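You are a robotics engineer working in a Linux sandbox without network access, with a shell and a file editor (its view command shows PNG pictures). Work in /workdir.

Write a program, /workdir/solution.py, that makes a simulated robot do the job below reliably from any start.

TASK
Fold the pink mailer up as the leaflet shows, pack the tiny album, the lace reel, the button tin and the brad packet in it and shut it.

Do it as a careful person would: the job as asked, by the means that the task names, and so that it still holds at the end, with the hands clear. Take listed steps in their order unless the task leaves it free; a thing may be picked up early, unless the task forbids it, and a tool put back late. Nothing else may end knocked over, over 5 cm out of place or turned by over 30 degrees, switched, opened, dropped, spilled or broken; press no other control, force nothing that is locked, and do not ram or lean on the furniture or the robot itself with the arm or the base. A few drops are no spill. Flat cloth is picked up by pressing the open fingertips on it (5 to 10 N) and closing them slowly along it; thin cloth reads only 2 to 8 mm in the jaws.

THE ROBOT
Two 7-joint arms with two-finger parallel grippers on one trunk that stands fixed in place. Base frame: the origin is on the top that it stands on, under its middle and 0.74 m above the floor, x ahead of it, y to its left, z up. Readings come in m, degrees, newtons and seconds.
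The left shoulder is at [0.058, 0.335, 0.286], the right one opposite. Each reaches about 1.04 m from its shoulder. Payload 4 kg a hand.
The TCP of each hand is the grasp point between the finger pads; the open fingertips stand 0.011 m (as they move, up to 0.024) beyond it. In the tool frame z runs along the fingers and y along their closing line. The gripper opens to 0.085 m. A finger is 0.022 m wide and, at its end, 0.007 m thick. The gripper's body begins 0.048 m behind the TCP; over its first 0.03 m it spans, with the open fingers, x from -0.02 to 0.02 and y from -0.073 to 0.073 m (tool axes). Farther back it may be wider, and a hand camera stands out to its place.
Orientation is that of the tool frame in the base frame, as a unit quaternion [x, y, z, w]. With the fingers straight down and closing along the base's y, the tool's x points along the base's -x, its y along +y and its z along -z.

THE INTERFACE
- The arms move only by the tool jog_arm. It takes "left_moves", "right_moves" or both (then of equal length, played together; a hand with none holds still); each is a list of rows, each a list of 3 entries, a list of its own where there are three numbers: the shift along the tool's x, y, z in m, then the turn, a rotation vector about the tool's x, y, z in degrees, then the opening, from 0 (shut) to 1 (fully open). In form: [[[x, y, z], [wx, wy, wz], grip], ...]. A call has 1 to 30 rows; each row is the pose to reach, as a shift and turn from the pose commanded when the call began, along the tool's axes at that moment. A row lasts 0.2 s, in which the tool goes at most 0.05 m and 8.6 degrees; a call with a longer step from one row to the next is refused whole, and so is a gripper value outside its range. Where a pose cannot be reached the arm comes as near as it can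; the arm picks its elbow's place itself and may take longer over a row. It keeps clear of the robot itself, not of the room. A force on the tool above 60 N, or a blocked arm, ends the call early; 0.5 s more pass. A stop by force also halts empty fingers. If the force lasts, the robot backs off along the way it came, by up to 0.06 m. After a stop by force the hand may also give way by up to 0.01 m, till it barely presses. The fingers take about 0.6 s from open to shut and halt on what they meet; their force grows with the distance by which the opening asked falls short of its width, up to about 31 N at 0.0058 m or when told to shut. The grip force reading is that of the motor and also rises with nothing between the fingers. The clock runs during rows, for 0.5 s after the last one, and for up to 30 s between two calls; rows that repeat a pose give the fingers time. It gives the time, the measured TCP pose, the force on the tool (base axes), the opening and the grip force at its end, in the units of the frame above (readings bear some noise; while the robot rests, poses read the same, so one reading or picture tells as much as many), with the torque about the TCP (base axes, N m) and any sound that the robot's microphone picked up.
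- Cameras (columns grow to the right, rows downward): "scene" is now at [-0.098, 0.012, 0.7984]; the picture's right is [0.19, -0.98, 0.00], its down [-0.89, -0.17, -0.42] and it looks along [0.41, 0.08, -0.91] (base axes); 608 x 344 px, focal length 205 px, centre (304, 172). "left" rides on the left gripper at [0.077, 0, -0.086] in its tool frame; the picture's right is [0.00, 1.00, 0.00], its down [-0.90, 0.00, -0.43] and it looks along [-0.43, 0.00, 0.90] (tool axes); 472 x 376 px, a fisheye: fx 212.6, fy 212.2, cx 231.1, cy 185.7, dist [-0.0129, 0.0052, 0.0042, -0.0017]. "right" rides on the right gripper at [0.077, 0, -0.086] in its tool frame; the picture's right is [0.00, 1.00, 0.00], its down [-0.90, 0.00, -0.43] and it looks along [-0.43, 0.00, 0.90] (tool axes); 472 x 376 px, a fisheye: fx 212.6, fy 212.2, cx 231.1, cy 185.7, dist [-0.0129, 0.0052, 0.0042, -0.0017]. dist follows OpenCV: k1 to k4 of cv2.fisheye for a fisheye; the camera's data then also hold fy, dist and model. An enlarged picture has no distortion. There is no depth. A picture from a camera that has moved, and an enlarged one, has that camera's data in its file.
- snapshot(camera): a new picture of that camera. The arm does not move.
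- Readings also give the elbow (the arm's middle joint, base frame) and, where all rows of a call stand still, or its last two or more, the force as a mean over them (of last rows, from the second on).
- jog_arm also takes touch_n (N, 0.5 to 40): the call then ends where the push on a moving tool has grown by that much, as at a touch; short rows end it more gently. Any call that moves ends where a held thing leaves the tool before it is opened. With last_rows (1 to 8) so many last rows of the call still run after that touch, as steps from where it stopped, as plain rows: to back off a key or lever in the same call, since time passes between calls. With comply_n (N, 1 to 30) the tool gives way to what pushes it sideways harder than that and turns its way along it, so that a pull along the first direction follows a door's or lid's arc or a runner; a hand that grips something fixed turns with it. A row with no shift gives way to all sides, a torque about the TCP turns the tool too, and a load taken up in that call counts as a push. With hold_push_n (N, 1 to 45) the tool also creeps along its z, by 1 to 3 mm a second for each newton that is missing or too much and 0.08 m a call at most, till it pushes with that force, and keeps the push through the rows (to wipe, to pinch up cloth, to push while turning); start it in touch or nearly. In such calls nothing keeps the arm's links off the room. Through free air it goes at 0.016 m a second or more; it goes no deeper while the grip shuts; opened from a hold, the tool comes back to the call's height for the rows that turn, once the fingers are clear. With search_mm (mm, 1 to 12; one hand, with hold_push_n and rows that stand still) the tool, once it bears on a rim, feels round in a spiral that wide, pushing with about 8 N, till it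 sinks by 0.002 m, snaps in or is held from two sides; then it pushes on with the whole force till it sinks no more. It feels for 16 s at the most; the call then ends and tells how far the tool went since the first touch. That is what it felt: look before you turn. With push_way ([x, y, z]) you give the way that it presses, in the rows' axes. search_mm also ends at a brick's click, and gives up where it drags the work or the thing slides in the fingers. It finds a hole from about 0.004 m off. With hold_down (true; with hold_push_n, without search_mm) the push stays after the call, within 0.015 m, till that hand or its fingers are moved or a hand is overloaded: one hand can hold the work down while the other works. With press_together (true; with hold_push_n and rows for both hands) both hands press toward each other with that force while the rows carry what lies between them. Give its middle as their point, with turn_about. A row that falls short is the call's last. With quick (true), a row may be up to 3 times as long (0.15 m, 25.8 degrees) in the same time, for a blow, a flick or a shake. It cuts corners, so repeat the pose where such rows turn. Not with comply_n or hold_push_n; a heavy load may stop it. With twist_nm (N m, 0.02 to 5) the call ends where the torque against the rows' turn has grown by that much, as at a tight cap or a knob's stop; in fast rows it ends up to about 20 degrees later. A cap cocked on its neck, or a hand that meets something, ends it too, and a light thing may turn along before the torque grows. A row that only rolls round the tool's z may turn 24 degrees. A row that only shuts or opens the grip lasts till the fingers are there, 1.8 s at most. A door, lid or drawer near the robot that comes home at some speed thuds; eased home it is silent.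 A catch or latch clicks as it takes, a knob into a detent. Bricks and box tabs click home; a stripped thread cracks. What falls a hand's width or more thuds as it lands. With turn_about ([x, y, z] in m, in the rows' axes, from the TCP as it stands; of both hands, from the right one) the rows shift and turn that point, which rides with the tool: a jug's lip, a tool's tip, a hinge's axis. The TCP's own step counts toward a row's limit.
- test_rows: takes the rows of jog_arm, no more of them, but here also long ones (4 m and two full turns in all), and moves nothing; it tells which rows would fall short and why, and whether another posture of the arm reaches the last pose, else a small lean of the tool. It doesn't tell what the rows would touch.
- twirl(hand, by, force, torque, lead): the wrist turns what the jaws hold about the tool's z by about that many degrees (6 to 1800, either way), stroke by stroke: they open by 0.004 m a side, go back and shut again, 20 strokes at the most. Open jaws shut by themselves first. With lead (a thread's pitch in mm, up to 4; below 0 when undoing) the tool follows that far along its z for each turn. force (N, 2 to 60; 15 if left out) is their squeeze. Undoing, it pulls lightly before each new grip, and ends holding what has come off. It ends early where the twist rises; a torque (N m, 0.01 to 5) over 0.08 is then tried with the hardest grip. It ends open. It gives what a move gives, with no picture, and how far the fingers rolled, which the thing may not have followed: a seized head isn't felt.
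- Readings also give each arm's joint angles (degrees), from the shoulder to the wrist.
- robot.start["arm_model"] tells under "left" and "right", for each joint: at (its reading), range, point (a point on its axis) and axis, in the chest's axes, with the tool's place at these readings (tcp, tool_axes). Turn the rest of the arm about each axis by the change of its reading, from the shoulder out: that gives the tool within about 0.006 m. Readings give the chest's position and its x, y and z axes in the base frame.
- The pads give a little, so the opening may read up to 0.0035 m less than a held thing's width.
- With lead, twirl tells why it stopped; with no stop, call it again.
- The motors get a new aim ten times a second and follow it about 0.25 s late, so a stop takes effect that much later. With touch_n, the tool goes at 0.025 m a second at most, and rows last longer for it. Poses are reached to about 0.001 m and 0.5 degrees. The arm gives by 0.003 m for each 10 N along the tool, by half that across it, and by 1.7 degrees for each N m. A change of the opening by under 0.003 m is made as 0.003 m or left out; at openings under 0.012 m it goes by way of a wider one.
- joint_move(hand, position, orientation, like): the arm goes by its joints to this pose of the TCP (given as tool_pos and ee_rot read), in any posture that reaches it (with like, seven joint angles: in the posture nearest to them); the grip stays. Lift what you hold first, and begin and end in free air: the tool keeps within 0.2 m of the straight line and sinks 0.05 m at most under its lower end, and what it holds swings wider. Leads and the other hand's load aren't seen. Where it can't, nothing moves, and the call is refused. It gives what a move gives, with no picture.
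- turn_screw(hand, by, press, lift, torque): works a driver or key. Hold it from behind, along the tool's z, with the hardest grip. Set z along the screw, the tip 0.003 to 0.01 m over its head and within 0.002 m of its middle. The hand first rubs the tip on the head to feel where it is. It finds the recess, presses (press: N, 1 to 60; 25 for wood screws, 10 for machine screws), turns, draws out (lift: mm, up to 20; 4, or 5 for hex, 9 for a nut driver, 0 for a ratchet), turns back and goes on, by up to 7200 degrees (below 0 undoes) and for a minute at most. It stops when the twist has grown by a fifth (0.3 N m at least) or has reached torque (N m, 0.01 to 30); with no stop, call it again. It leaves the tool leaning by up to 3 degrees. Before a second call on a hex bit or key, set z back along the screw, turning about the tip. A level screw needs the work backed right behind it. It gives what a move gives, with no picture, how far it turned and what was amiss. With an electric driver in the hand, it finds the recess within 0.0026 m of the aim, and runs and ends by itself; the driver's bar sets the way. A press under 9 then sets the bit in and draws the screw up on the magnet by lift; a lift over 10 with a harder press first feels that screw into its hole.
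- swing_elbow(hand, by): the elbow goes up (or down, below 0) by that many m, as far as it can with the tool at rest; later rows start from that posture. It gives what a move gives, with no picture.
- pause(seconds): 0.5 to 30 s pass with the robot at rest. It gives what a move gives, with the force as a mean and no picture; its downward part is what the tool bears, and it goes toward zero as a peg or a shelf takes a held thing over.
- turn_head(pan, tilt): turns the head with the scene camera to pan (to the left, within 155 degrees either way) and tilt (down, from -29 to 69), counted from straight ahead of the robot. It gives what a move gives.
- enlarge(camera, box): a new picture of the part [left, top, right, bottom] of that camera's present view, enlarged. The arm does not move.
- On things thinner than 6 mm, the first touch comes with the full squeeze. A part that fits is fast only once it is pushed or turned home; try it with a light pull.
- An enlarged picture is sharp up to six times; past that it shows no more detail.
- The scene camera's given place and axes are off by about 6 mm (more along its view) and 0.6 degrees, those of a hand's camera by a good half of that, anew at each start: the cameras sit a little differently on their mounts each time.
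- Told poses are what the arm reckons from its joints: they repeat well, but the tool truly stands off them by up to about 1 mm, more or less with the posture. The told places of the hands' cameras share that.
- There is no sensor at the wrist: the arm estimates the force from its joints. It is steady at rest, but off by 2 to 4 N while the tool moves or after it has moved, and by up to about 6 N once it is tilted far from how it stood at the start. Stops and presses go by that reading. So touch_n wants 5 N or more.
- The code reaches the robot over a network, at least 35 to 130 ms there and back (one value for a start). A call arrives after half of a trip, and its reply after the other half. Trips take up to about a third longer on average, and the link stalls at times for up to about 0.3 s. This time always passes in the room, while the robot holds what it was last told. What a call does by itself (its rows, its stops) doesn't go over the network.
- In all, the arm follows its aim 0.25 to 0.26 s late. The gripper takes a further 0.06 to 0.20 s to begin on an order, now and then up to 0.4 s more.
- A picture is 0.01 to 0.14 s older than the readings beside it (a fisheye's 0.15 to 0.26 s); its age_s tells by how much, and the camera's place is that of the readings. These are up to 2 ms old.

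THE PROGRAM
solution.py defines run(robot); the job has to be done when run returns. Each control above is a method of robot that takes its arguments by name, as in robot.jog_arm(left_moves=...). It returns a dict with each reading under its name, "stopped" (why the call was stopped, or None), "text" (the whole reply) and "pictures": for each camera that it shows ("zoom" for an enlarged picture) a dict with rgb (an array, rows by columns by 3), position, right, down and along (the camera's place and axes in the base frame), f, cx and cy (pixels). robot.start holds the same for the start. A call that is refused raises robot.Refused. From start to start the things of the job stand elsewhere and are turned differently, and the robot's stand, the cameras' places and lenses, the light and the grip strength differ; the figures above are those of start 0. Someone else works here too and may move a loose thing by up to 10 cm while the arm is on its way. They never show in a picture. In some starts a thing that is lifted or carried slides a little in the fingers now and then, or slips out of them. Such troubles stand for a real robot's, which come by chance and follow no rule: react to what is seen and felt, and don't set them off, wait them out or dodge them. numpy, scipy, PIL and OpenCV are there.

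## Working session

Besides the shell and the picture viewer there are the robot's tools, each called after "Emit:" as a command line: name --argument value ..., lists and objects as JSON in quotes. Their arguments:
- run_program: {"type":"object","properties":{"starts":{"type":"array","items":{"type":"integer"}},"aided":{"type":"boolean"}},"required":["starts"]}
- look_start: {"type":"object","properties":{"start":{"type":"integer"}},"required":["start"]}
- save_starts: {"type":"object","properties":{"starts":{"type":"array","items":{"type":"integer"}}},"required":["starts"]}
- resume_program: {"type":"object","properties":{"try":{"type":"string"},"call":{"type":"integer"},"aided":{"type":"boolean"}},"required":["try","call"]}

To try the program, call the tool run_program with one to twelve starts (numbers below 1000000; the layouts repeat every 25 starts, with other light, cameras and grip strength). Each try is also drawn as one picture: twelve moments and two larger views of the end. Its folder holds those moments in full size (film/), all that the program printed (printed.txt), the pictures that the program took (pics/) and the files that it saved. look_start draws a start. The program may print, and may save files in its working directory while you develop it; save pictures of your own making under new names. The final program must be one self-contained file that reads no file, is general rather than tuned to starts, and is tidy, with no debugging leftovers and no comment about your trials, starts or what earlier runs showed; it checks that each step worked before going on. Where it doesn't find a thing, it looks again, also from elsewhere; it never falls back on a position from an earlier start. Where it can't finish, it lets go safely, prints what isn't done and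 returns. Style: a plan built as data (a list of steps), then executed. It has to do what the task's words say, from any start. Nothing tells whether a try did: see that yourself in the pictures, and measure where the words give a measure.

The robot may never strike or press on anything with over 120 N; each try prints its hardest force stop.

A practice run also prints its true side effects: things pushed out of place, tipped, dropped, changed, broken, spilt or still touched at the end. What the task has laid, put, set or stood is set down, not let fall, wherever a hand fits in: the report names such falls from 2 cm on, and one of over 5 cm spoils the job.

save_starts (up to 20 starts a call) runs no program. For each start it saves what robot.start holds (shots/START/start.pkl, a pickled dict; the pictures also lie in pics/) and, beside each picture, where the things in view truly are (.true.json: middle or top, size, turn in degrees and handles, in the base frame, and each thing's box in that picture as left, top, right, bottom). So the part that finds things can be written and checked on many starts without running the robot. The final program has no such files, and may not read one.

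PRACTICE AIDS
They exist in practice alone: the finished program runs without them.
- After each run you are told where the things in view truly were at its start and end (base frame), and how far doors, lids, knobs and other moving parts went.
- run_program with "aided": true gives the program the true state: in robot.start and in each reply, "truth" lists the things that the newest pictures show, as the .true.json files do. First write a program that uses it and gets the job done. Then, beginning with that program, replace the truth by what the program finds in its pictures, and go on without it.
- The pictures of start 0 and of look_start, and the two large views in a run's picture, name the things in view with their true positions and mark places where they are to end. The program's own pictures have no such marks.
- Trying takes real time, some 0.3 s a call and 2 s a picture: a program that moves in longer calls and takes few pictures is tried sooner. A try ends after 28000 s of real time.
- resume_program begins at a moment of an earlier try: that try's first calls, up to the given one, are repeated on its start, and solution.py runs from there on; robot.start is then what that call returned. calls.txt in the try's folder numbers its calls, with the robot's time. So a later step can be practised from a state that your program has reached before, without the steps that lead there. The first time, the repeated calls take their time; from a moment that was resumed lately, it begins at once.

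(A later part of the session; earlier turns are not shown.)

```bash
cd /workdir; cat src/i_job.py
```

```text
# ---------------------------------------------------------------- the job

MAX_TRIES = 4


class Hitch(Exception):
    """A step was broken off and may be tried again."""


class Job:
    def __init__(self, robot):
        self.hands = Hands(robot)
        self.eyes = Eyes(self.hands)
        self.angles, self.goods, self.played, self.passed = dict(FLAT), {}, {}, set()
        self.place = self.table = self.planner = self.costs = self.holding = self.carrying = self.leaflet_home = None
        self.first, self.plan = -1, make_plan(-1)

    # ---- the course of the job

    def find_blank(self):
        """The flat mailer's rough place, or None; the head looks in several ways."""
        for posture, pan in ((PARKED, -8), (TUCKED, -30), (TUCKED, 20), (TUCKED, -8)):
            self.stand_back(posture)
            self.hands.call("turn_head", pan=pan, tilt=62)
            if (place := self.eyes.find_blank()) is not None:
                return place
        return None

    def map_table(self, place):
        self.table = Table(self.eyes.snap("scene"), place, self.hands.bumps, self.table.leaflet if self.leaflet_home is not None else None)
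        self.planner = Planner(self.table, self.eyes.overview.eye, self.goods)

    def survey(self):
        """Finds the mailer, sets the cameras right by it, maps the table and plans where to work."""
        self.place = self.find_blank()
        if self.place is None and self.set_leaflet_aside():
            self.place = self.find_blank()
        if self.place is None:
            raise GiveUp("the flat mailer is not to be seen lying clear")
        self.map_table(self.place)
        self.place = self.eyes.calibrate(self.place, self.view_from)
        self.map_table(self.place)
        for name in PLAINEST_FIRST:
            self.locate(name)
        middle = np.mean([spot.place for spot in self.goods.values()], 0) - self.place
        self.first = 1 if np.cross(self.table.out, UP) @ middle > 0 else -1
        self.plan = make_plan(self.first)
        self.costs = self.planner.look_ahead(self.plan, self.options)

    def done(self, step):
        if step.good:
            return step.good in self.goods and self.goods[step.good].packed
        if step.needed and step.name not in self.played:
            return False
        if all(self.angles[panel] >= least - step.slack * (step.name in self.passed) for panel, least in step.least.items()):
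            self.passed.add(step.name)
            return True
        return False

    def work(self):
        """Does the first step that isn't done, until there is none."""
        tries = dict.fromkeys((step.name for step in self.plan), 0)
        while True:
            step = next((s for s in self.plan if not self.done(s) and (s.needed or tries[s.name] < 1)), None)
            if step is None:
                return
            tries[step.name] += 1
            if tries[step.name] > MAX_TRIES:
                raise GiveUp(f"could not {step.name}")
            try:
                choice = self.settle(step)
                if step.good:
                    self.pack(step)
                else:
                    self.fold(step, choice)
            except Hitch as hitch:
                print(f"{step.name}: {hitch}")
                self.let_go()
                self.look()

    def stand_back(self, posture=PARKED):
        """Lets go and parks both arms; one that reaches across goes first."""
        self.let_go()
        for hand in sorted(HANDS, key=lambda hand: self.hands.aim[hand].p[1] * SHOULDER[hand][1]):
            self.park(hand, posture)

    # ---- getting about

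    def scenery(self):
        """A function that tells how far points are from all that is known to be there."""
        if self.table is None:
            return lambda points: np.inf
        goods = [spot.place * vec(1, 1, 0) + 25 * UP for spot in self.goods.values()]
        tree = cKDTree([*carry(0 * X if self.place is None else self.place, cloud(self.angles)), *goods])
        return lambda points: np.minimum(tree.query(points)[0], self.table.headroom(points) - 8)

    def make_way(self, hand, postures):
        """Parks or tucks the other arm if it is near these postures, unless it holds the mailer."""
        def apart(joints):
            return gaps(arm_balls(hand, np.array(postures)), ARM_RADII, arm_balls(other, joints), ARM_RADII).min()

        other = OTHER[hand]
        if not (self.holding and self.holding.hand == other) and apart(self.hands.joints(other)) < 40:
            parked, tucked = (apart(berth(other, posture, self.table)) for posture in (PARKED, TUCKED))
            self.park(other, PARKED if parked > min(50, tucked) else TUCKED)

    def fly(self, hand, pose, joints, later=()):
        """Brings a hand to a pose in free air; the other one makes way for the flight and for the later postures."""
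        self.make_way(hand, [*np.linspace(self.hands.joints(hand), joints, 8)[1:], *later])
        if not self.hands.fly(hand, pose, joints, self.scenery()):
            raise Hitch(f"the {hand} hand did not get there")
        if not self.carrying and abs(pose.gap - self.hands.aim[hand].gap) > 1:
            self.hands.grip(hand, pose.gap)

    def park(self, hand, posture=PARKED):
        joints = np.r_[berth(hand, posture, self.table)[:6], np.clip(self.hands.joints(hand)[6], -150, 150)]
        if abs(self.hands.joints(hand) - joints).max() > 8:
            places, _, R = chain(hand, joints)
            self.hands.fly(hand, Pose(places[7], R, 0), joints, self.scenery())

    def view_from(self, hand, pose):
        """Brings a hand's camera to a pose and tells whether it could; parks the hand if there is none."""
        if pose is None:
            return self.park(hand)
        postures = postures_for(hand, pose)
        rooms = np.minimum(self_room(hand, postures), self.table.arm_room(arm_balls(hand, postures)) - 25).clip(max=40)
        best = (rooms - posture_unease(postures)).argmax()
        return rooms[best] > 10 and self.hands.fly(hand, pose, postures[best], self.scenery())

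    def play(self, hand, moves):
        """Plays a stroke at the mailer's place. If it is stopped, the hand goes back the way it came."""
        trail = []
        for move in moves:
            path = [pose.at(self.place) for pose in move.poses]
            trail += path
            why = self.hands.bear_down(hand, path, move.press) if move.press else self.hands.go(hand, path, move.step)
            if why:
                reached = min(range(len(trail) - len(path), len(trail)), key=lambda i: norm(trail[i].p - self.hands.aim[hand].p))
                self.hands.go(hand, trail[:max(reached, 1)][::-1], 25)
                raise Hitch(why)
            if move.dwell:
                self.hands.call("pause", seconds=move.dwell)

    # ---- looking

    def look(self, step=None):
        """Finds the mailer anew and measures what a step has folded; returns how far it has moved."""
        before, watched = self.place, list(step.leaves) if step else []
        for hand in HANDS:
            if step and not (self.holding and self.holding.hand == hand) and self.eyes.hides(hand, self.place, self.angles, watched):
                self.park(hand)
        seen = self.eyes.track(self.place, self.angles, step)
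        if seen is None:
            self.stand_back(TUCKED)
            seen = self.eyes.track(self.place, self.angles, step)
        if seen is None:
            raise GiveUp("the mailer is not to be seen as it should be")
        self.place, self.angles = seen
        if step and "lid" in step.least and self.angles["lid"] > 20 and self.holding:
            self.angles["lid"] = self.eyes.lid_from_side(self.holding.hand, *seen)
        return Planner.distance(before, self.place)

    def locate(self, name):
        """Finds a good anew: where it was; then anywhere, with the arms out of the way; then with the hands' cameras."""
        def cameras():
            if not known:
                yield "scene"
            for posture in (TUCKED, SWUNG_IN) if in_sight else ():
                self.stand_back(posture)
                yield "scene"
            middle = known.place if known else np.mean([spot.place for spot in self.goods.values()] or [self.place], 0)
            self.stand_back()
            for hand in sorted(HANDS, key=lambda hand: norm((middle - SHOULDER[hand])[:2])):
                yield from (hand for pose in lookouts(hand, middle, 580, 310) if self.view_from(hand, pose))
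                self.park(hand)

        known, mailer = self.goods.get(name), (self.place, self.angles)
        in_sight = not known or known.packed or self.planner.sight_room(*mailer, known.place) > 0
        spot = known and in_sight and self.eyes.check_good(name, known, self.table, mailer, "scene")
        searches = (self.eyes.find_good(name, self.goods, self.table, mailer, camera) for camera in cameras())
        spot = spot or next(filter(None, searches), None)
        if spot:
            self.goods[name] = spot
        elif not (known and known.packed):
            raise GiveUp(f"the {name} is not to be seen")

    # ---- holding and dragging

    def let_go(self):
        if self.carrying:
            self.set_down(*self.carrying)
        if self.holding:
            hand, self.holding = self.holding.hand, None
            self.hands.resync(hand)
            path = [self.hands.aim[hand].shifted(UP * z) for z in (12, 50, 105)]
            self.make_way(hand, follow(hand, self.hands.joints(hand)[None], path)[0])
            self.hands.go(hand, path)

    def hold(self, choice):
        """Has the other hand hold the mailer down."""
        hand = OTHER[choice.hand]
        self.let_go()
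        self.fly(hand, choice.holder.at(self.place).shifted(UP * HOLDER_HEIGHTS[0]), choice.holder_track[0], choice.holder_track)
        if self.look() > 25:
            raise Hitch("the mailer has been moved")
        low = choice.holder.at(self.place)
        self.holding = Hold(hand, choice.holder, choice.holder_track[-1])
        if self.hands.go(hand, [low.shifted(UP * z) for z in HOLDER_HEIGHTS]) is None:
            self.hands.bear_down(hand, [low] * 4, 25 if low.gap else 33, stay=True)
        if self.hands.load(hand) < 15 or self.look() > 12 or not self.holding:
            self.let_go()
            raise Hitch("the hold on the mailer did not take")

    def options(self, step, angles):
        return [(way, hand) for way in step.ways for hand in HANDS
                if way.suits(angles) and (not step.good or self.pickups(step.good, way, hand))]

    def settle(self, step):
        """Drags the mailer until it lies where the step can be done; returns how to do it."""
        options, (total, rest) = self.options(step, self.angles), self.costs[step.name]
        for drags in range(5):
            choice, here = self.planner.choose(self.place, options, self.holding), np.inf
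            if choice:
                estimate = self.planner.step_cost(self.place[None], step, options, self.angles)[0]
                here = choice.cost + min(estimate + rest[self.planner.nearest(self.place)], total.min() + 6)
            if self.angles["front wall"] < 70 or here < total.min() + DRAG_COST + 0.4 or drags > (2 if choice else 3):
                break
            route = self.planner.route(self.place, self.angles, total, options, here - 0.3)
            if not route:
                break
            self.drag(*route)
        if choice is None:
            raise GiveUp(f"no place was found from which to {step.name}")
        return choice

    def drag(self, pinch, places, choice):
        """Pinches the front wall and slides the mailer through these places."""
        hand = choice.hand
        grip, wide, over = (pinch_front_wall(*pinch, gap).shifted(UP * z) for gap, z in ((0, 1), (42, 0), (42, 75)))
        self.let_go()
        if abs(self.hands.joints(OTHER[hand]) - berth(OTHER[hand], TUCKED, self.table))[:6].max() > 8:
            self.park(OTHER[hand])
        self.fly(hand, over.at(self.place), choice.joints, choice.track)
        if self.look() > 25:
            raise Hitch("the mailer has been moved")
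        self.play(hand, [Move([over, wide] + [grip] * 5)])
        why = "the front wall is not in the fingers"
        if 1 < self.hands.width(hand) < 8:
            why = self.hands.go(hand, [grip.at(place) for place in places], 22)
        end = self.hands.aim[hand]
        self.hands.go(hand, [end.opened(36)] * 4 + [end.opened(36).shifted(UP * 75)])
        yaw = heading(end.R[:, 1]) - heading(grip.R[:, 1])
        self.place = (end.p - carry(UP * yaw, grip.p)) * vec(1, 1, 0) + UP * yaw
        self.look()
        if why:
            raise Hitch(why)

    # ---- the leaflet

    def set_leaflet_aside(self):
        """Lifts the leaflet away if it stands on the mailer or hides it; tells whether it did."""
        mailer = search_mailer(self.eyes.snap("scene"), FLAT)
        self.map_table(mailer)
        home = self.table.leaflet
        if home is None or norm((home - mailer)[:2]) > 450:
            return False
        with self.table.without_leaflet():
            aside = self.planner.leaflet_berth(home, mailer)
        if aside is not None:
            self.carry_leaflet(aside)
            self.leaflet_home = home
        return aside is not None

    def put_leaflet_back(self):
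        if self.leaflet_home is not None:
            if self.place is not None and self.planner.leaflet_room(self.place, self.angles, self.leaflet_home) < 5:
                raise GiveUp("the mailer lies where the leaflet stood")
            self.carry_leaflet(self.leaflet_home)
            self.leaflet_home = None

    def carry_leaflet(self, goal):
        start = self.table.leaflet
        with self.table.without_leaflet():
            choice = self.planner.leaflet_carry(start, goal)
        hand, (over, down, _, above, there, _) = choice.hand, choice.way.poses
        self.stand_back(TUCKED)
        self.fly(hand, over, choice.joints, choice.track)
        for _ in range(MAX_TRIES):
            if not self.hands.go(hand, [down], 12, touch_n=8):
                self.hands.grip(hand, 0)
                self.hands.go(hand, [over.opened(0)], 12)
            print("leaflet", self.hands.width(hand), self.hands.load(hand))
            if 0.3 < self.hands.width(hand) < 8:
                break
            self.hands.go(hand, [over])
        else:
            raise GiveUp("the leaflet could not be lifted")
        self.hands.go(hand, [above.opened(0)], 15)
        print("leaflet", self.hands.width(hand), self.hands.load(hand))
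        self.set_down(hand, above, there)
        self.table.leaflet = goal

    # ---- the steps

    def fold(self, step, choice):
        tried = self.played.get(step.name, [])
        if tried:
            others = [(way, hand) for way, hand in self.options(step, self.angles) if (id(way), hand) not in tried and not way.last_resort]
            other = self.planner.choose(self.place, others)
            choice = other if other and other.room > 8 else choice
        if choice.holder:
            self.hold(choice)
        choice = self.planner.rehearse(self.place, choice.way, choice.hand, beside=self.hands.joints(OTHER[choice.hand]))
        self.fly(choice.hand, choice.way.poses[0].at(self.place), choice.joints)
        if self.holding and self.hands.load(self.holding.hand) < 15:
            raise Hitch("the hold on the mailer is lost")
        self.played[step.name] = tried + [(id(choice.way), choice.hand)]
        try:
            self.play(choice.hand, choice.way.moves)
        finally:
            self.look(step)

    def pickups(self, name, way, hand):
        """The grips on a good, where it lies, that suit this way of setting it in; the roomiest first."""
        good, spot = GOODS[name], self.goods[name]
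        camera, lean = way.grip
        grip = set_in((0, 0), camera * Y, lean, min(good.width + 16, FULL_GAP)).shifted(UP * (spot.floor - CARD))
        places = spot.place + UP * np.arange(0, 360, 15 if good.round else 180)[:, None]
        room = self.planner.arms_at(hand, places, [grip, grip.shifted(UP * CARRY_HEIGHT)])[0].min(-1)
        fingers = carry(places, grid([-grip.gap / 2 - 5, grip.gap / 2 + 5], [-9, 9], [0]).reshape(-1, 3))
        for other in (g for g in self.goods if g != name):
            room = np.minimum(room, 4 * GOODS[other].distance(uncarry(self.goods[other].place, fingers)).min(-1))
        return [(room[i], places[i], grip) for i in np.argsort(-room) if room[i] > 0]

    def pack(self, step):
        name, good = step.good, GOODS[step.good]
        self.let_go()
        self.locate(name)
        setting, picking = self.choose_grips(step)
        hand, (gate, above, slot) = setting.hand, setting.way.poses
        self.pick_up(name, picking)
        try:
            self.fly(hand, gate.at(self.place), setting.joints, setting.track)
            self.look()
            self.hands.go(hand, [gate.opened(0).at(self.place)], 25)
            if self.carrying and self.hands.width(hand) > good.width - 8:
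                self.set_down(hand, above.at(self.place), slot.at(self.place))
                self.hands.go(hand, [gate.at(self.place)])
                self.goods[name] = Spot(carry(self.place, vec(*good.slot, 0)) + UP * self.place[2], CARD, True)
        finally:
            if self.hands.width(hand) < good.width - 8:
                self.carrying = None
            self.let_go()
        self.park(hand)
        self.look()
        self.locate(name)

    def pick_up(self, name, picking):
        """Goes over a good, makes sure that it is still there, and lifts it."""
        good, hand, (over, down) = GOODS[name], picking.hand, picking.way.poses
        self.fly(hand, over.at(picking.place), picking.joints, picking.track)
        before, spot = self.goods[name], None
        for camera in (hand, "scene"):
            spot = spot or self.eyes.check_good(name, before, self.table, (self.place, self.angles), camera)
        moved = spot and np.r_[(spot.place - before.place)[:2], wrap(2 * (spot.place - before.place)[2]) / 2 * (not good.round)]
        if spot is None or Planner.distance(moved, 0 * X) > 15:
            self.park(hand)
            raise Hitch(f"the {name} has been moved")
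        over, down = (pose.at(picking.place + moved) for pose in (over, down))
        self.hands.go(hand, [over, down.shifted(UP * 30)])
        self.hands.go(hand, [down], 12, touch_n=12)
        self.hands.grip(hand, 0)
        self.carrying = (hand, over, down)
        if abs(self.hands.width(hand) - good.width + 1.5) < 5:
            self.hands.go(hand, [over.opened(0)], 25)
        if abs(self.hands.width(hand) - good.width + 1.5) > 5:
            self.carrying = None
            self.hands.grip(hand, down.gap)
            self.hands.go(hand, [over])
            self.park(hand)
            raise Hitch(f"the {name} is not in the fingers")

    def set_down(self, hand, over, down):
        """Lowers what a hand carries till it touches, opens to the gap of these poses and rises again."""
        self.carrying = None
        self.hands.go(hand, [over.opened(0), down.opened(0).shifted(UP * 34)], 25)
        self.hands.go(hand, [down.opened(0).shifted(UP * -3)], 8, touch_n=8)
        self.hands.grip(hand, down.gap)
        self.hands.go(hand, [over], 30)

    def choose_grips(self, step):
        """How to set a good in and how to pick it up for that."""
        best, mailer = (-np.inf,), cKDTree(carry(self.place, cloud(self.angles)))
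        for way, hand in self.options(step, self.angles):
            setting = self.planner.rehearse(self.place, way, hand)
            for room, place, grip in self.pickups(step.good, way, hand)[:24:2 if GOODS[step.good].round else 1]:
                picking = self.planner.rehearse(place, Way([Move([grip.shifted(UP * CARRY_HEIGHT), grip])]), hand)
                clear = (mailer.query(arm_balls(hand, picking.track))[0] - ARM_RADII).min()
                score = min(setting.room, picking.room, room, 2 * clear, 30) - abs(setting.joints - picking.joints).max() / 15
                best = max(best, (score, setting, picking), key=lambda found: found[0])
        if len(best) == 1:
            raise Hitch(f"the {step.good} is out of reach from here")
        return best[1:]


def run(robot):
    job = Job(robot)
    try:
        job.survey()
        job.work()
    except (GiveUp, Hitch) as trouble:
        print(f"Stopped: {trouble}.")
    job.stand_back()
    left = [step.name for step in job.plan if step.needed and not job.done(step)]
    print("Not done: " + "; ".join(left) if left else "The mailer is folded, packed and shut.")
```

```bash
cd /workdir; cat src/g_planner.py
```

```text
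# ---------------------------------------------------------------- where to do each step

DRAG_COST = 1.0
HOLDER_HEIGHTS = (90, 45, 12, 0)
PINCHES = [(hand, s, lean) for hand in HANDS for s in SIDES for lean in (0, 22, -22)]


def key_poses(poses, count=7):
    """A few poses whose wrists lie as far apart as can be."""
    wrists, keys = np.array([p.p - p.R[:, 2] * HAND for p in poses]), [0]
    while len(keys) < min(count, len(poses)):
        keys.append(norm(wrists[:, None] - wrists[keys]).min(1).argmax())
    return [poses[i] for i in keys]


def berth(hand, posture, table):
    """A resting posture, turned in as far as tall things ask; straight ahead as long as these aren't known."""
    turned = np.array([np.r_[q[0] + a, q[1:]] for q in (posture, PARKED) for a in range(0, 50, 5)])
    if table is None:
        return turned[np.argmax(turned[:, 0] >= 0)]
    rolled = turned[:, None] + np.outer(np.arange(0, 360, 45), np.eye(7)[6])
    return turned[table.arm_room(arm_balls(hand, rolled)).min(1).clip(max=35).argmax()]


def post_room(points):
    """How far points lie from the trunk and the arms' bases, seen from above."""
    return np.min([norm(points[..., :2] - post[:2]) for post in (0 * X, *SHOULDER.values())], 0) - 55


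def penalty(room):
    return np.where(room < 0, np.inf, np.clip(1 - room / 40, 0, 1) ** 2)


@dataclass
class Choice:
    """A way to do a step, with the hand and postures in which it was rehearsed."""
    room: float
    place: np.ndarray
    way: Way
    hand: str
    track: np.ndarray
    holder: Pose = None
    holder_track: np.ndarray = None

    @property
    def joints(self):
        return self.track[0]

    @property
    def cost(self):
        """What comes on top of the quick estimates if the rehearsal was a close thing."""
        return 3.5 * np.clip(1 - self.room / 20, 0, 1)


@dataclass
class Hold:
    """A hand that bears down on the mailer: its pose in the mailer's frame, and its posture."""
    hand: str
    pose: Pose
    joints: np.ndarray


class Planner:
    """Finds places on the table at which the arms can do the steps, and ways to drag the mailer there."""

    def __init__(self, table, eye, goods):
        self.table, self.eye, self.goods = table, eye, goods
        steps = grid(span(70, 430, 20), span(-600, 600, 20), np.arange(0, 360, 10))
        places = table.out * (table.offset - steps[..., :1]) + np.cross(UP, table.out) * steps[..., 1:2]
        places[..., 2] = wrap(heading(table.out) - 90 + steps[..., 2])
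        usable = (places[..., 0] > 100) & (norm(places[..., :2]) < 720)
        index = np.where(usable, np.cumsum(usable).reshape(usable.shape) - 1, -1)
        pairs = [(index[:-1], index[1:]), (index[:, :-1], index[:, 1:]), (index, np.roll(index, 1, 2))]
        links = np.concatenate([np.c_[a.ravel(), b.ravel()] for a, b in pairs])
        self.places, self.links = places[usable], links[(links >= 0).all(1)]

    @staticmethod
    def distance(a, b):
        return norm(np.concatenate([(a - b)[..., :2], 3 * wrap(a - b)[..., 2:]], -1))

    def nearest(self, place):
        return self.distance(self.places, place).argmin()

    def arms_at(self, hand, places, poses):
        """rough_arm, among the tall things, for poses of the mailer's frame at each of its places."""
        tcp, fingers = np.array([p.p for p in poses]), np.array([p.R[:, 2] for p in poses])
        room, balls = rough_arm(hand, carry(places, tcp), carry(places * UP, fingers))
        return np.minimum(room, self.table.headroom(balls).min(-1) - 70), balls

    def holder_rooms(self, places, way, hand):
        """A quick estimate, for each place and holder, of the room that the other arm has."""
        balls = self.arms_at(hand, places, key_poses(way.poses))[1]
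        room, other = self.arms_at(OTHER[hand], places, way.holders)
        return np.minimum(room, norm(balls.reshape(len(places), 1, 4 * balls.shape[1], 1, 3) - other[:, :, None]).min((-1, -2)) - 96)

    def tracks_through(self, hand, poses):
        """An arm's joint angles through these poses from many postures; with each track's least room and its unease."""
        starts, rows = postures_for(hand, poses[0]), rows_through(poses[0], poses)
        tracks = np.concatenate([starts[:, None], follow(hand, starts, rows[1:])], 1)
        strayed = norm(chain(hand, tracks)[0][:, :, 7] - np.array([row.p for row in rows])).max(1) > 3
        tracks = tracks[:, np.unique(np.linspace(0, len(rows) - 1, 24).astype(int))]
        room = np.minimum(self_room(hand, tracks), self.table.arm_room(arm_balls(hand, tracks)) - 12)
        return tracks, np.where(strayed, -99, room.min(1)), posture_unease(tracks).mean(1)

    def hidden(self, places, angles):
        """How much of the mailer the arms' bases and upper arms hide from the head."""
        rays = (carry(places, outline_cloud(angles)[::4]) - self.eye) * vec(1, 1, 0)
        posts = [(shoulder - self.eye) * vec(1, 1, 0) for shoulder in SHOULDER.values()]
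        return sum(((norm(np.cross(unit(rays), post)) < 62) & (rays @ post > post @ post)).mean(-1) for post in posts)

    def sight_room(self, places, angles, good):
        """How far the mailer is from hiding a good from the head."""
        sight = unit(good * vec(1, 1, 0) - self.eye)
        return norm(np.cross(carry(places, cloud(angles)[::5]) - self.eye, sight)).min(-1) - 25

    def lying_room(self, places, angles):
        """How far the mailer is from other things, from the robot and from tipping over the edge."""
        points = outline_cloud(angles)
        room = np.minimum(self.table.room(carry(places, points[points[:, 2] < 40])).min(-1),
                          self.table.inside(carry(places, cloud(angles).mean(0))))
        raised = points[points[:, 2] > 12][::3]
        return np.minimum(room, post_room(carry(places, raised)).min(-1, initial=np.inf))

    def way_room(self, places, way, hand):
        """A quick estimate of the room that the arms have for a way, at each place."""
        room = np.full(len(places), 60.0)
        if way.on_table:
            room[self.table.inside(carry(places, flat_points(way.on_table))).min(-1) < 4] = -99
        if way.off_table:
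            room[self.table.inside(carry(places, flat_points(way.off_table))).max(-1) > -4] = -99
        low = np.concatenate([p.p + HAND_BALLS[:, :3] @ p.R.T for p in way.poses + way.holders])
        low = low[low[:, 2] - np.resize(HAND_BALLS[:, 3], len(low)) < 28]
        live = np.flatnonzero(room > 0)
        if len(low):
            low = low[np.unique(np.round(low[:, :2] / 30), axis=0, return_index=True)[1]]
            room[live] = np.minimum(room[live], 2 * (self.table.room(carry(places[live], low)).min(-1) - 12))
            live = np.flatnonzero(room > 0)
        room[live] = np.minimum(room[live], self.arms_at(hand, places[live], key_poses(way.poses))[0].min(-1))
        if way.holders:
            live = live[room[live] > -10]
            room[live] = np.minimum(room[live], self.holder_rooms(places[live], way, hand).max(-1))
        return room

    def step_cost(self, places, step, options, angles):
        """What it costs to do a step at each place, given its options (way, hand)."""
        cost = penalty(2 * (self.lying_room(places, angles) - 4)) + np.clip((320 - norm(places[:, :2])) / 50, 0, 3)
        if step.good:
            good = self.goods[step.good].place
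            cost += 3 * penalty(norm((carry(places, outline_cloud(angles)) - good)[..., :2]).min(-1) / 2.8)
            cost += 3 * penalty(self.sight_room(places, angles, good)).clip(max=1)
        live = np.flatnonzero(np.isfinite(cost))
        cost[live] += penalty(np.max([self.way_room(places[live], *option) for option in options], 0))
        askew = 1 - cos(places[:, 2] + 90 - heading(places - self.eye))
        return cost + 0.1 * askew + 3 * np.maximum(askew - 0.6, 0) + 12 * np.maximum(self.hidden(places, angles) - 0.12, 0)

    def look_ahead(self, plan, options):
        """For each step and place: the cost of doing it there and all the rest, and of the rest alone."""
        angles, costs = dict(FLAT), []
        for step in plan:
            costs.append(self.step_cost(self.places, step, options(step, angles), angles) if angles["front wall"] > 80 else 0)
            angles.update(step.leaves)
        table, rest = {}, np.zeros(len(self.places))
        for step, cost in zip(plan[::-1], costs[::-1]):
            table[step.name] = (cost + rest, rest)
            rest = np.minimum(cost + rest, DRAG_COST + np.min(cost + rest))
        return table

    def rehearse(self, place, way, hand, holders=(), before=(), beside=None):
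        """Runs a stroke on the arm model from many postures, beside each pose of the other hand, and keeps the roomiest."""
        poses = list(before) + [pose.at(place) for pose in way.poses]
        tracks, room, unease = self.tracks_through(hand, poses)
        balls = arm_balls(hand, tracks)
        room = np.minimum(room, (self.table.clearance(balls[:, :, -8:]) - 70).min((1, 2)))
        best, other = None, OTHER[hand]
        beside = berth(other, TUCKED, self.table) if beside is None else beside
        for pose in holders or [None]:
            others, other_room, other_unease = (beside[None, None], np.inf, 0) if pose is None else self.tracks_through(
                other, [pose.at(place).shifted(UP * z) for z in HOLDER_HEIGHTS])
            apart = gaps(balls[:, None], ARM_RADII, arm_balls(other, others[:, -1])[None, :, None], ARM_RADII).min(-1)
            rooms = np.minimum(np.minimum(room[:, None], apart), other_room)
            i, j = np.unravel_index((np.minimum(rooms, 45) - unease[:, None] - other_unease).argmax(), rooms.shape)
            if best is None or rooms[i, j] > best.room + 10 and best.room < 30:
                best = Choice(rooms[i, j], place, way, hand, tracks[i], pose, others[j])
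        return best

    def choose(self, place, options, hold=None):
        """The best of the options (way, hand) at this place; keeping the hold that is on counts for one."""
        def keeps(way, hand):
            return bool(hold) and hold.hand != hand and any(pose is hold.pose for pose in way.holders)

        rooms = [self.way_room(place[None], *option)[0] for option in options]
        order = sorted(range(len(options)), key=lambda i: -rooms[i] - 30 * keeps(*options[i]))
        order = [options[i] for i in order if rooms[i] > -40]
        best = None
        for way, hand in [o for o in order if not o[0].last_resort][:8] + [o for o in order if o[0].last_resort]:
            if way.last_resort and best and best.room > 5 and not best.way.last_resort:
                break
            choice = keeps(way, hand) and self.rehearse(place, way, hand, beside=hold.joints)
            if not choice or choice.room < 22:
                ranks = np.argsort(-np.minimum(self.holder_rooms(place[None], way, hand)[0], 60), kind="stable") if way.holders else []
                anew = self.rehearse(place, way, hand, [way.holders[i] for i in ranks[:4]])
                choice = choice if choice and choice.room > anew.room - 5 else anew
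            if best is None or choice.room > best.room + 5:
                best = choice
            if best.room > 20:
                break
        return best if best and best.room > 0 else None

    def leaflet_carry(self, start, goal):
        """The roomiest rehearsal of lifting the leaflet from one place to another; its poses are in the base frame."""
        def way(grip):
            stops = (start, 90), (start, 0), (start, 90), (goal, 90), (goal, 0), (goal, 90)
            return Way([Move([grip.at(place).shifted(UP * z) for place, z in stops])])

        return max((self.rehearse(0 * X, way(pinch_leaflet(c)), hand) for hand in HANDS for c in SIDES), key=lambda choice: choice.room)

    def leaflet_berth(self, start, mailer):
        """The free place, farthest from the mailer and the table's edge, to which the leaflet can be carried; or None."""
        places = grid(span(200, 700, 20), span(-600, 600, 20), np.arange(-180, 180, 10)).reshape(-1, 3)
        places = places[np.max([self.arms_at(hand, places, [pinch_leaflet(1)])[0][:, 0] for hand in HANDS], 0) > 30]
        feet = carry(places, EASEL_FOOT)
        free = np.minimum(self.table.room(feet), self.table.headroom(feet)).min(-1) > 15
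        apart = np.minimum(norm((feet - mailer)[..., :2]), self.table.inside(feet)).min(-1)
        for i in sorted(np.flatnonzero(free & (apart > 300)), key=lambda i: -apart[i]):
            swept = carry(self.between(start, places[i], 20)[1:], EASEL_FOOT)
            if min(self.table.headroom(swept).min(), post_room(swept).min()) > 10 and self.leaflet_carry(start, places[i]).room > 15:
                return places[i]
        return None

    def pinch_room(self, places, pinch):
        hand, s, lean = pinch
        pose = pinch_front_wall(s, lean, 0)
        room, balls = self.arms_at(hand, places, [pose, pose.shifted(UP * 80)])
        twist = wrap(places[:, 2] + heading(s * X) - heading(balls[:, 0, 1] - SHOULDER[hand]))
        return np.minimum(room.min(-1), 3 * (158 - abs(twist)))

    def route(self, place, angles, goal_cost, options, limit):
        """The first drag (pinch, places, rehearsal) of the cheapest way to where one of the options can be done.

        Returns None if that, with the goal's own cost, isn't under the limit.
        """
        pinches = list(PINCHES)
        while pinches and (leg := self.first_leg(place, angles, goal_cost, options, limit, pinches)):
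            (hand, s, lean), path = leg
            places = np.concatenate([path[:1]] + [self.between(a, b, 20)[1:] for a, b in zip(path, path[1:])])
            grip, over = pinch_front_wall(s, lean, 0), pinch_front_wall(s, lean, 0).shifted(UP * 75)
            choice = self.rehearse(place, Way([]), hand, before=[over.at(place), *map(grip.at, places), over.at(places[-1])])
            if choice.room > 3:
                return (s, lean), places[1:], choice
            pinches.remove(leg[0])
        return None

    def first_leg(self, place, angles, goal_cost, options, limit, pinches):
        def toll(places):
            return 1 + (np.maximum(28 - self.lying_room(places, angles), 0) / 5) ** 2

        n, (a, b), here = len(self.places), self.links.T, self.nearest(place)
        tolls = toll(self.places)
        edges = []
        for layer, pinch in enumerate(pinches, 1):
            room = self.pinch_room(self.places, pinch)
            room[here] = min(self.pinch_room(place[None], pinch)[0], room[here] + 20)
            price = tolls + 4 * penalty(room) + (pinch[2] != 0) / 4
            cost = self.distance(self.places[a], self.places[b]) * (price[a] + price[b]) / 3000
            ok, stops = np.isfinite(cost), np.flatnonzero((room > 0) & ((tolls < 8) | (np.arange(n) == here)))
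            edges += [np.c_[a[ok] + layer * n, b[ok] + layer * n, cost[ok]],
                      np.c_[stops, stops + layer * n, DRAG_COST / 2 + penalty(room[stops]) / 4]]
        edges = np.concatenate(edges)
        graph = sparse.csr_matrix((edges[:, 2], edges[:, :2].T.astype(int)), shape=(n * (len(pinches) + 1),) * 2)
        spent, came_from = dijkstra(graph, directed=False, indices=here, return_predecessors=True)
        total, nodes = spent[:n] + goal_cost, []
        total[self.distance(self.places, place) < 15] = np.inf
        for _ in range(20):
            goal = total.argmin()
            if total[goal] >= limit:
                break
            choice = self.choose(self.places[goal], options)
            if choice and total[goal] + choice.cost < limit:
                limit, nodes = total[goal] + choice.cost, [goal]
            total[self.distance(self.places, self.places[goal]) < 35] = np.inf
        if not nodes:
            return None
        while nodes[0] != here:
            nodes.insert(0, came_from[nodes[0]])
        if len(nodes) == 1:
            return max(pinches, key=lambda pinch: self.pinch_room(place[None], pinch)[0]), [place, self.places[here]]
        leg = list(itertools.takewhile(lambda node: node >= n, nodes[1:]))
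        pinch = pinches[leg[0] // n - 1]
        return pinch, self.straighten([place] + [self.places[node % n] for node in leg[len(leg) > 1:]],
                                      lambda places: toll(places) + 4 * penalty(self.pinch_room(places, pinch)))

    def between(self, a, b, step):
        return a + np.r_[(b - a)[:2], wrap(b - a)[2]] * span(0, 1, step / max(self.distance(a, b), step))[:, None]

    def straighten(self, path, price):
        def cost(a, b):
            return self.distance(a, b) * price(self.between(a, b, 8)).mean()

        spent = np.r_[0, np.cumsum([min(cost(a, b), 1e5) for a, b in zip(path, path[1:])])]
        kept = [0]
        while kept[-1] < len(path) - 1:
            i = kept[-1]
            kept.append(next(j for j in range(len(path) - 1, i, -1) if j == i + 1 or cost(path[i], path[j]) <= spent[j] - spent[i]))
        return [path[i] for i in kept]
```

```bash
cd /workdir; cat src/a_basics.py src/b_arm.py src/c_mailer.py
```

```text
"""Folds the pink mailer, packs the four goods into it and shuts it.

Lengths are in mm and angles in degrees, except at the robot's interface. The mailer's own frame has its
origin under the middle of its floor, x along the front wall, y toward the lid and z up.
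"""
import contextlib
import functools
import itertools
from dataclasses import dataclass, field

import cv2
import numpy as np
from scipy import ndimage, sparse
from scipy.sparse.csgraph import dijkstra
from scipy.spatial import cKDTree
from scipy.spatial.transform import Rotation

X, Y, UP = np.eye(3)
SIDES = {-1: "left", 1: "right"}


class GiveUp(Exception):
    """The job cannot be finished; the text says why."""


# ---------------------------------------------------------------- geometry

def vec(*parts):
    return np.array(parts, float)


def norm(v):
    return np.sqrt(np.einsum("...i,...i", v, v))


def unit(v):
    return v / np.maximum(norm(v), 1e-9)[..., None]


def sin(a):
    return np.sin(np.radians(a))


def cos(a):
    return np.cos(np.radians(a))


def heading(v):
    return np.degrees(np.arctan2(v[..., 1], v[..., 0]))


def toward(a):
    return np.stack([cos(a), sin(a), 0 * np.asarray(a)], -1)


def wrap(a):
    return (a + 180) % 360 - 180


def turn(axis, angle):
    return Rotation.from_rotvec(unit(axis) * np.radians(angle)).as_matrix()


def span(a, b, step):
    """Values from a to b, both included, at most one step apart."""
    return np.linspace(a, b, int(np.ceil(abs(b - a) / step)) + 1)


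def grid(*axes):
    return np.stack(np.meshgrid(*axes, indexing="ij"), -1)


def plane(xs, ys, z=0.0):
    return grid(xs, ys, [z])[:, :, 0]


def flat_points(points):
    return np.c_[points, np.zeros(len(points))]


def arc(hinge, out, angle, radius):
    """A point of a flap that lay along `out` and has risen by this angle."""
    return hinge + radius * (out * cos(angle) + UP * sin(angle))


def carry(place, points):
    """Points of a thing in the base frame; its place is (x, y, yaw), or an array of such."""
    place, points = np.asarray(place, float), np.asarray(points, float)
    x, y, yaw = (place[..., i].reshape(place.shape[:-1] + (1,) * (points.ndim - 1)) for i in range(3))
    c, s = cos(yaw), sin(yaw)
    u, v = points[..., 0], points[..., 1]
    return np.stack([x + c * u - s * v, y + s * u + c * v, points[..., 2] + 0 * x], -1)


def uncarry(place, points):
    return (points - place * vec(1, 1, 0)) @ turn(UP, place[2])


def finger_reach(gap):
    """How far the fingertips stand beyond the TCP."""
    return 24.0 - 0.935 * (56.9 - np.sqrt(57.1 ** 2 - (gap / 2 - 4.9) ** 2))


@dataclass
class Pose:
    """A hand's TCP, its axes and the gap between its fingers."""
    p: np.ndarray
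    R: np.ndarray
    gap: float

    def shifted(self, d):
        return Pose(self.p + d, self.R, self.gap)

    def opened(self, gap):
        return Pose(self.p, self.R, gap)

    def at(self, place):
        return Pose(carry(place, self.p), turn(UP, place[2]) @ self.R, self.gap)

    @property
    def tip(self):
        return self.p + self.R[:, 2] * finger_reach(self.gap)


def aimed(tip, fingers, camera, gap=0.0):
    """The pose with the fingertips' middle at tip, the fingers along one way and the camera toward another."""
    z = unit(fingers)
    x = unit(camera - z * (camera @ z))
    return Pose(tip - z * finger_reach(gap), np.column_stack([x, np.cross(z, x), z]), gap)


def tool(tip, camera, gap=0.0, lean=0 * X, pad=None, back=0.0):
    """A hand that points down, with its body leaning toward `lean` by the angle that is its length.

    With `pad`, the point given is not the middle but on the finger that lies that way: on its pad, or `back` behind it.
    """
    tilt = turn(np.cross(UP, lean), norm(lean))
    pose = aimed(np.asarray(tip, float), tilt @ -UP, tilt @ camera, gap)
    if pad is None:
        return pose
    return pose.shifted(-pose.R[:, 1] * np.sign(pose.R[:, 1] @ pad) * (gap / 2 + back))


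def touching(pose, normal):
    """Draws shut fingers back from a surface through their tips' middle, till they just touch it."""
    return pose.shifted(normal * (abs(normal @ pose.R[:, :2]) @ (11, 8)))


def rows_through(start, path, step=48.0):
    """Poses along a path that are near enough to each other for one row each."""
    rows = []
    for a, b in zip([start] + path, path):
        swing = Rotation.from_matrix(a.R.T @ b.R).as_rotvec()
        n = max(1, int(np.ceil(max(norm(b.p - a.p) / step, np.degrees(norm(swing)) / 8.0) - 1e-6)))
        rows += [Pose(a.p + (b.p - a.p) * t, a.R @ Rotation.from_rotvec(swing * t).as_matrix(), b.gap)
                 for t in np.arange(1, n + 1) / n]
    return rows


# ---------------------------------------------------------------- the arms

HANDS = ("left", "right")
OTHER = {"left": "right", "right": "left"}
SHOULDER = {"left": vec(60, 330, 286), "right": vec(60, -330, 286)}
MIRROR = {"left": vec(-1, 1, 1, 1, 1, 1, 1), "right": vec(1, 1, -1, 1, -1, 1, -1)}
JOINT_LIMIT = vec(175, 126, 175, 145, 175, 117, 175)
UPPER_ARM, FOREARM, HAND = 421.0, 314.0, 309.5
FULL_GAP = 85.0
PARKED, TUCKED, SWUNG_IN = vec(-15, 0, 0, 95, 0, 70, 0), vec(-25, -28, 0, 112, 0, 85, 0), vec(15, 15, 0, 70, 0, 70, 0)

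# Balls (x, y, z, radius) that fill a hand, in its tool frame, and the robot's fixed parts, in the base frame.
HAND_BALLS = np.array([(0, 0, 8, 14), (0, 0, -20, 24), (0, 46, -52, 22), (0, -46, -52, 22), (0, 0, -70, 30),
                       (-38, 0, -98, 24), (79, 0, -98, 24), (52, 24, -152, 26), (52, -24, -152, 26),
                       (0, 0, -120, 40), (0, 0, -180, 44), (0, 0, -245, 46), (0, 0, -HAND, 54)], float)
ARM_RADII = np.r_[HAND_BALLS[:, 3], 46, 44, 46, 58, 52, 50, 50]
TRUNK_BALLS = np.array([(10 - z / 4, 0, z, 48 - z / 25) for z in range(40, 760, 60)] + [(-120, 0, 820, 90)], float)
BASE_BALLS = {hand: np.array([(60, SHOULDER[hand][1], z, 55) for z in (40, 100, 160, 220, 286)], float) for hand in HANDS}


def elbow_for(hand, wrist, swivel=0.0):
    """The elbow's place, swung this far from the top about the line from shoulder to wrist."""
    line = wrist - SHOULDER[hand]
    reach, way = norm(line)[..., None], unit(line)
    along = np.clip((UPPER_ARM ** 2 - FOREARM ** 2 + reach ** 2) / (2 * reach), 1 - UPPER_ARM, UPPER_ARM - 1)
    top = unit(UP - way * way[..., 2:])
    side = top * cos(swivel) + np.cross(way, top) * sin(swivel)
    return SHOULDER[hand] + way * along + side * np.sqrt(UPPER_ARM ** 2 - along ** 2)


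def euler_zyz(R, flip):
    a, b, c = np.degrees([np.arctan2(R[1, 2], R[0, 2]), np.arccos(np.clip(R[2, 2], -1, 1)), np.arctan2(R[2, 1], -R[2, 0])])
    return wrap(vec(a + 180, -b, c + 180) if flip else vec(a, b, c))


def joints_for(hand, pose, swivel=0.0, flip=False):
    wrist = pose.p - pose.R[:, 2] * HAND
    elbow = elbow_for(hand, wrist, swivel)
    upper, fore = unit(elbow - SHOULDER[hand]), unit(wrist - elbow)
    hinge = unit(np.cross(upper, fore))
    shoulder, forearm = (np.column_stack([np.cross(hinge, link), hinge, link]) for link in (upper, fore))
    first = min(euler_zyz(shoulder, False), euler_zyz(shoulder, True), key=lambda a: abs(a[2]))
    last = euler_zyz(forearm.T @ pose.R * [-1, -1, 1], flip)
    return np.r_[first, np.degrees(np.arccos(upper @ fore)), last] * MIRROR[hand]


def postures_for(hand, pose):
    return np.array([joints_for(hand, pose, swivel, flip) for flip in (False, True) for swivel in range(-60, 61, 15)])


def chain(hand, joints):
    """The places of the joints and the TCP, the joints' axes and the tool's axes, for arrays of joint angles."""
    c, s = (f(joints * MIRROR[hand])[..., None] for f in (cos, sin))
    x, y, z, p = (np.broadcast_to(v, joints.shape[:-1] + (3,)) for v in (X, Y, UP, SHOULDER[hand]))
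    places, axes = [p], []
    for i, link in enumerate((0, 0, UPPER_ARM, 0, FOREARM, 0, HAND)):
        ci, si = c[..., i, :], s[..., i, :]
        axes.append((y if i % 2 else z) * MIRROR[hand][i])
        if i % 2:
            z, x = ci * z + si * x, ci * x - si * z
        else:
            x, y = ci * x + si * y, ci * y - si * x
        places.append(places[-1] + z * link)
    return np.stack(places, -2), np.stack(axes, -2), np.stack([-x, -y, z], -1)


def follow(hand, joints, rows):
    """The joint angles (posture, row, joint) as the robot jogs through rows with the least joint motion."""
    track = []
    for pose in rows:
        for share in (0.5, 1, 1):
            places, axes, R = chain(hand, joints)
            miss = np.c_[(pose.p - places[:, 7]) / 1000, Rotation.from_matrix(pose.R @ R.transpose(0, 2, 1)).as_rotvec()]
            Jt = np.concatenate([np.cross(axes, places[:, 7:] - places[:, :7]) / 1000, axes], -1)
            push = np.linalg.solve(Jt.transpose(0, 2, 1) @ Jt + 1e-4 * np.eye(6), miss[..., None] * share)
            joints = joints + np.degrees(Jt @ push)[..., 0]
        track.append(joints)
    return np.stack(track, 1)


def arm_balls(hand, joints):
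    """The middles of the balls, of sizes ARM_RADII, that fill an arm."""
    places, _, R = chain(hand, joints)
    elbow, wrist, tcp = (places[..., i, None, :] for i in (3, 5, 7))
    return np.concatenate([tcp + np.einsum("...ij,nj->...ni", R, HAND_BALLS[:, :3]),
                           wrist + (elbow - wrist) * vec(0.25, 0.5, 0.75, 1)[:, None],
                           elbow + (SHOULDER[hand] - elbow) * vec(0.2, 0.45, 0.7)[:, None]], -2)


def gaps(middles, radii, others, other_radii):
    """The least gap between two sets of balls; leading axes broadcast."""
    return (norm(middles[..., :, None, :] - others[..., None, :, :]) - radii[:, None] - other_radii).min((-1, -2))


def self_room(hand, joints):
    """How far an arm is from its joints' stops (3 mm a degree) and from the robot's fixed parts."""
    balls = arm_balls(hand, joints)
    fixed, own = np.r_[TRUNK_BALLS, BASE_BALLS[OTHER[hand]]], BASE_BALLS[hand]
    return np.min([3 * (JOINT_LIMIT - abs(joints)).min(-1), 3 * (abs(joints[..., 3]) - 20),
                   gaps(balls, ARM_RADII, fixed[:, :3], fixed[:, 3]),
                   gaps(balls[..., :-5, :], ARM_RADII[:-5], own[:, :3], own[:, 3])], 0)


def posture_unease(joints):
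    """A small cost for a swung elbow and a turned-over wrist, which take long to get to, and a straight wrist, which drifts."""
    return abs(joints[..., 2]) / 10 + np.maximum(abs(joints[..., 4]) - 80, 0) / 6 + np.maximum(22 - abs(joints[..., 5]), 0)


def rough_arm(hand, tcp, fingers):
    """For arrays of TCPs and finger directions: a quick self_room with the elbow on top, and balls of 48 mm along the arm."""
    wrist = tcp - fingers * HAND
    elbow = elbow_for(hand, wrist)
    reach = norm(wrist - SHOULDER[hand])
    bend = np.degrees(np.arccos(np.clip((unit(wrist - elbow) * fingers).sum(-1), -1, 1)))
    balls = np.stack([tcp - fingers * 170, wrist, (wrist + elbow) / 2, elbow], -2)
    posts = [norm(balls[..., :3, :2]).min(-1) - 98] + [norm(balls[..., :2, :2] - s[:2]).min(-1) - 110 for s in SHOULDER.values()]
    return np.min([reach - 250, 2 * (718 - reach), 3 * (116 - bend)] + posts, 0), balls


# ---------------------------------------------------------------- the mailer

CARD = 3.0


def both_halves(half):
    return half + [(-x, y) for x, y in half[::-1]]


def make_panels():
    """For each panel: the panel it hangs on, a point of its crease, the way it lies from there, and its flat outline."""
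    panels = {
        "floor": (None, (0, 0), Y, both_halves([(108.4, -66.5), (108.4, 66.5)])),
        "front wall": ("floor", (0, -66.5), -Y,
                       both_halves([(106.5, -66.5), (106.5, -131.5), (11, -131.5), (8, -124), (1, -121)])),
        "back wall": ("floor", (0, 66.5), Y, both_halves([(106.5, 66.5), (106.5, 131.5)])),
        "lid": ("back wall", (0, 131.5), Y, both_halves([(98.5, 131.5), (98.5, 262)])),
        "tuck": ("lid", (0, 261.2), Y, both_halves([(93, 261.2), (93, 300), (90, 311), (82, 318.5), (71, 321.5)])),
    }
    ear = [(105, 69.5), (165, 69.5), (168.3, 73), (168.3, 113.5), (144, 127), (105, 130)]
    wing = [(97, 134), (107, 136), (117, 140.5), (129, 151), (141, 166.5), (153.7, 189.5), (153.7, 236), (97, 256.5)]
    for s, side in SIDES.items():
        for name, parent, crease, outline in (
                ("front ear", "front wall", 105, [(x, -y) for x, y in ear]),
                ("back ear", "back wall", 105, ear),
                ("outer wall", "floor", 108.4, [(108.4, -68), (173.2, -68), (173.2, 68), (108.4, 68)]),
                ("wall top", side + " outer wall", 173.2, [(173.2, -64), (180, -64), (180, 64), (173.2, 64)]),
                ("inner wall", side + " wall top", 180, [(180, -64), (244.5, -61), (244.5, 61), (180, 64)]),
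                ("wing", "lid", 97, wing)):
            panels[f"{side} {name}"] = (parent, (s * crease, 0), s * X, [(s * x, y) for x, y in outline])
    return panels


def rim_of(outline, step=7.0):
    """Points along an outline, counter-clockwise, with their outward directions; corners have none."""
    corners = flat_points(outline)
    if np.cross(corners, np.roll(corners, -1, 0))[:, 2].sum() < 0:
        corners = corners[::-1]
    points, outward = [], []
    for a, b in zip(corners, np.roll(corners, -1, 0)):
        for t in span(0, 1, step / norm(b - a))[:-1]:
            points.append(a + (b - a) * t)
            outward.append(np.cross(unit(b - a), UP) * (t > 0))
    return np.array(points), np.array(outward)


def face_of(outline, step=18.0):
    """Points spread over the inside of an outline."""
    outline = np.float32(outline)
    points = plane(*(span(a + 3, b - 3, step) for a, b in zip(outline.min(0), outline.max(0)))).reshape(-1, 3)
    return points[[cv2.pointPolygonTest(outline, (x, y), True) > 2 for x, y, _ in points]]


PANELS = make_panels()
RIMS = {name: rim_of(panel[3]) for name, panel in PANELS.items()}
FACES = {name: face_of(panel[3]) for name, panel in PANELS.items()}
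HINGES = np.array([np.cross(panel[2], UP) for panel in PANELS.values()])
FLAT = dict.fromkeys(PANELS, 0.0)


def swing_range(name):
    """The angles at which a panel can be met."""
    return {"ear": (-72, 124), "wing": (-28, 124), "tuck": (-8, 120), "lid": (-16, 92)}.get(name.split()[-1], (-2, 114))


def folded(angles):
    """The turns and the shifts, one for each panel, that bring its flat points to their place in the mailer's frame."""
    folds = Rotation.from_rotvec(HINGES * np.radians([angles[name] for name in PANELS])[:, None]).as_matrix()
    frames = {None: (np.eye(3), UP * CARD / 2)}
    for fold, (name, (parent, crease, _, _)) in zip(folds, PANELS.items()):
        (R, t), crease = frames[parent], vec(*crease, 0)
        frames[name] = (R @ fold, t + R @ (crease - fold @ crease))
    return tuple(np.array([frames[name][k] for name in PANELS]) for k in (0, 1))


def cloud(angles, names=PANELS):
    """Points all over the named panels, in the mailer's frame."""
    return np.concatenate([FACES[name] @ R.T + t for R, t, name in zip(*folded(angles), PANELS) if name in names])


def outline_cloud(angles):
    return np.concatenate([RIMS[name][0][::4] @ R.T + t for R, t, name in zip(*folded(angles), PANELS)])
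```

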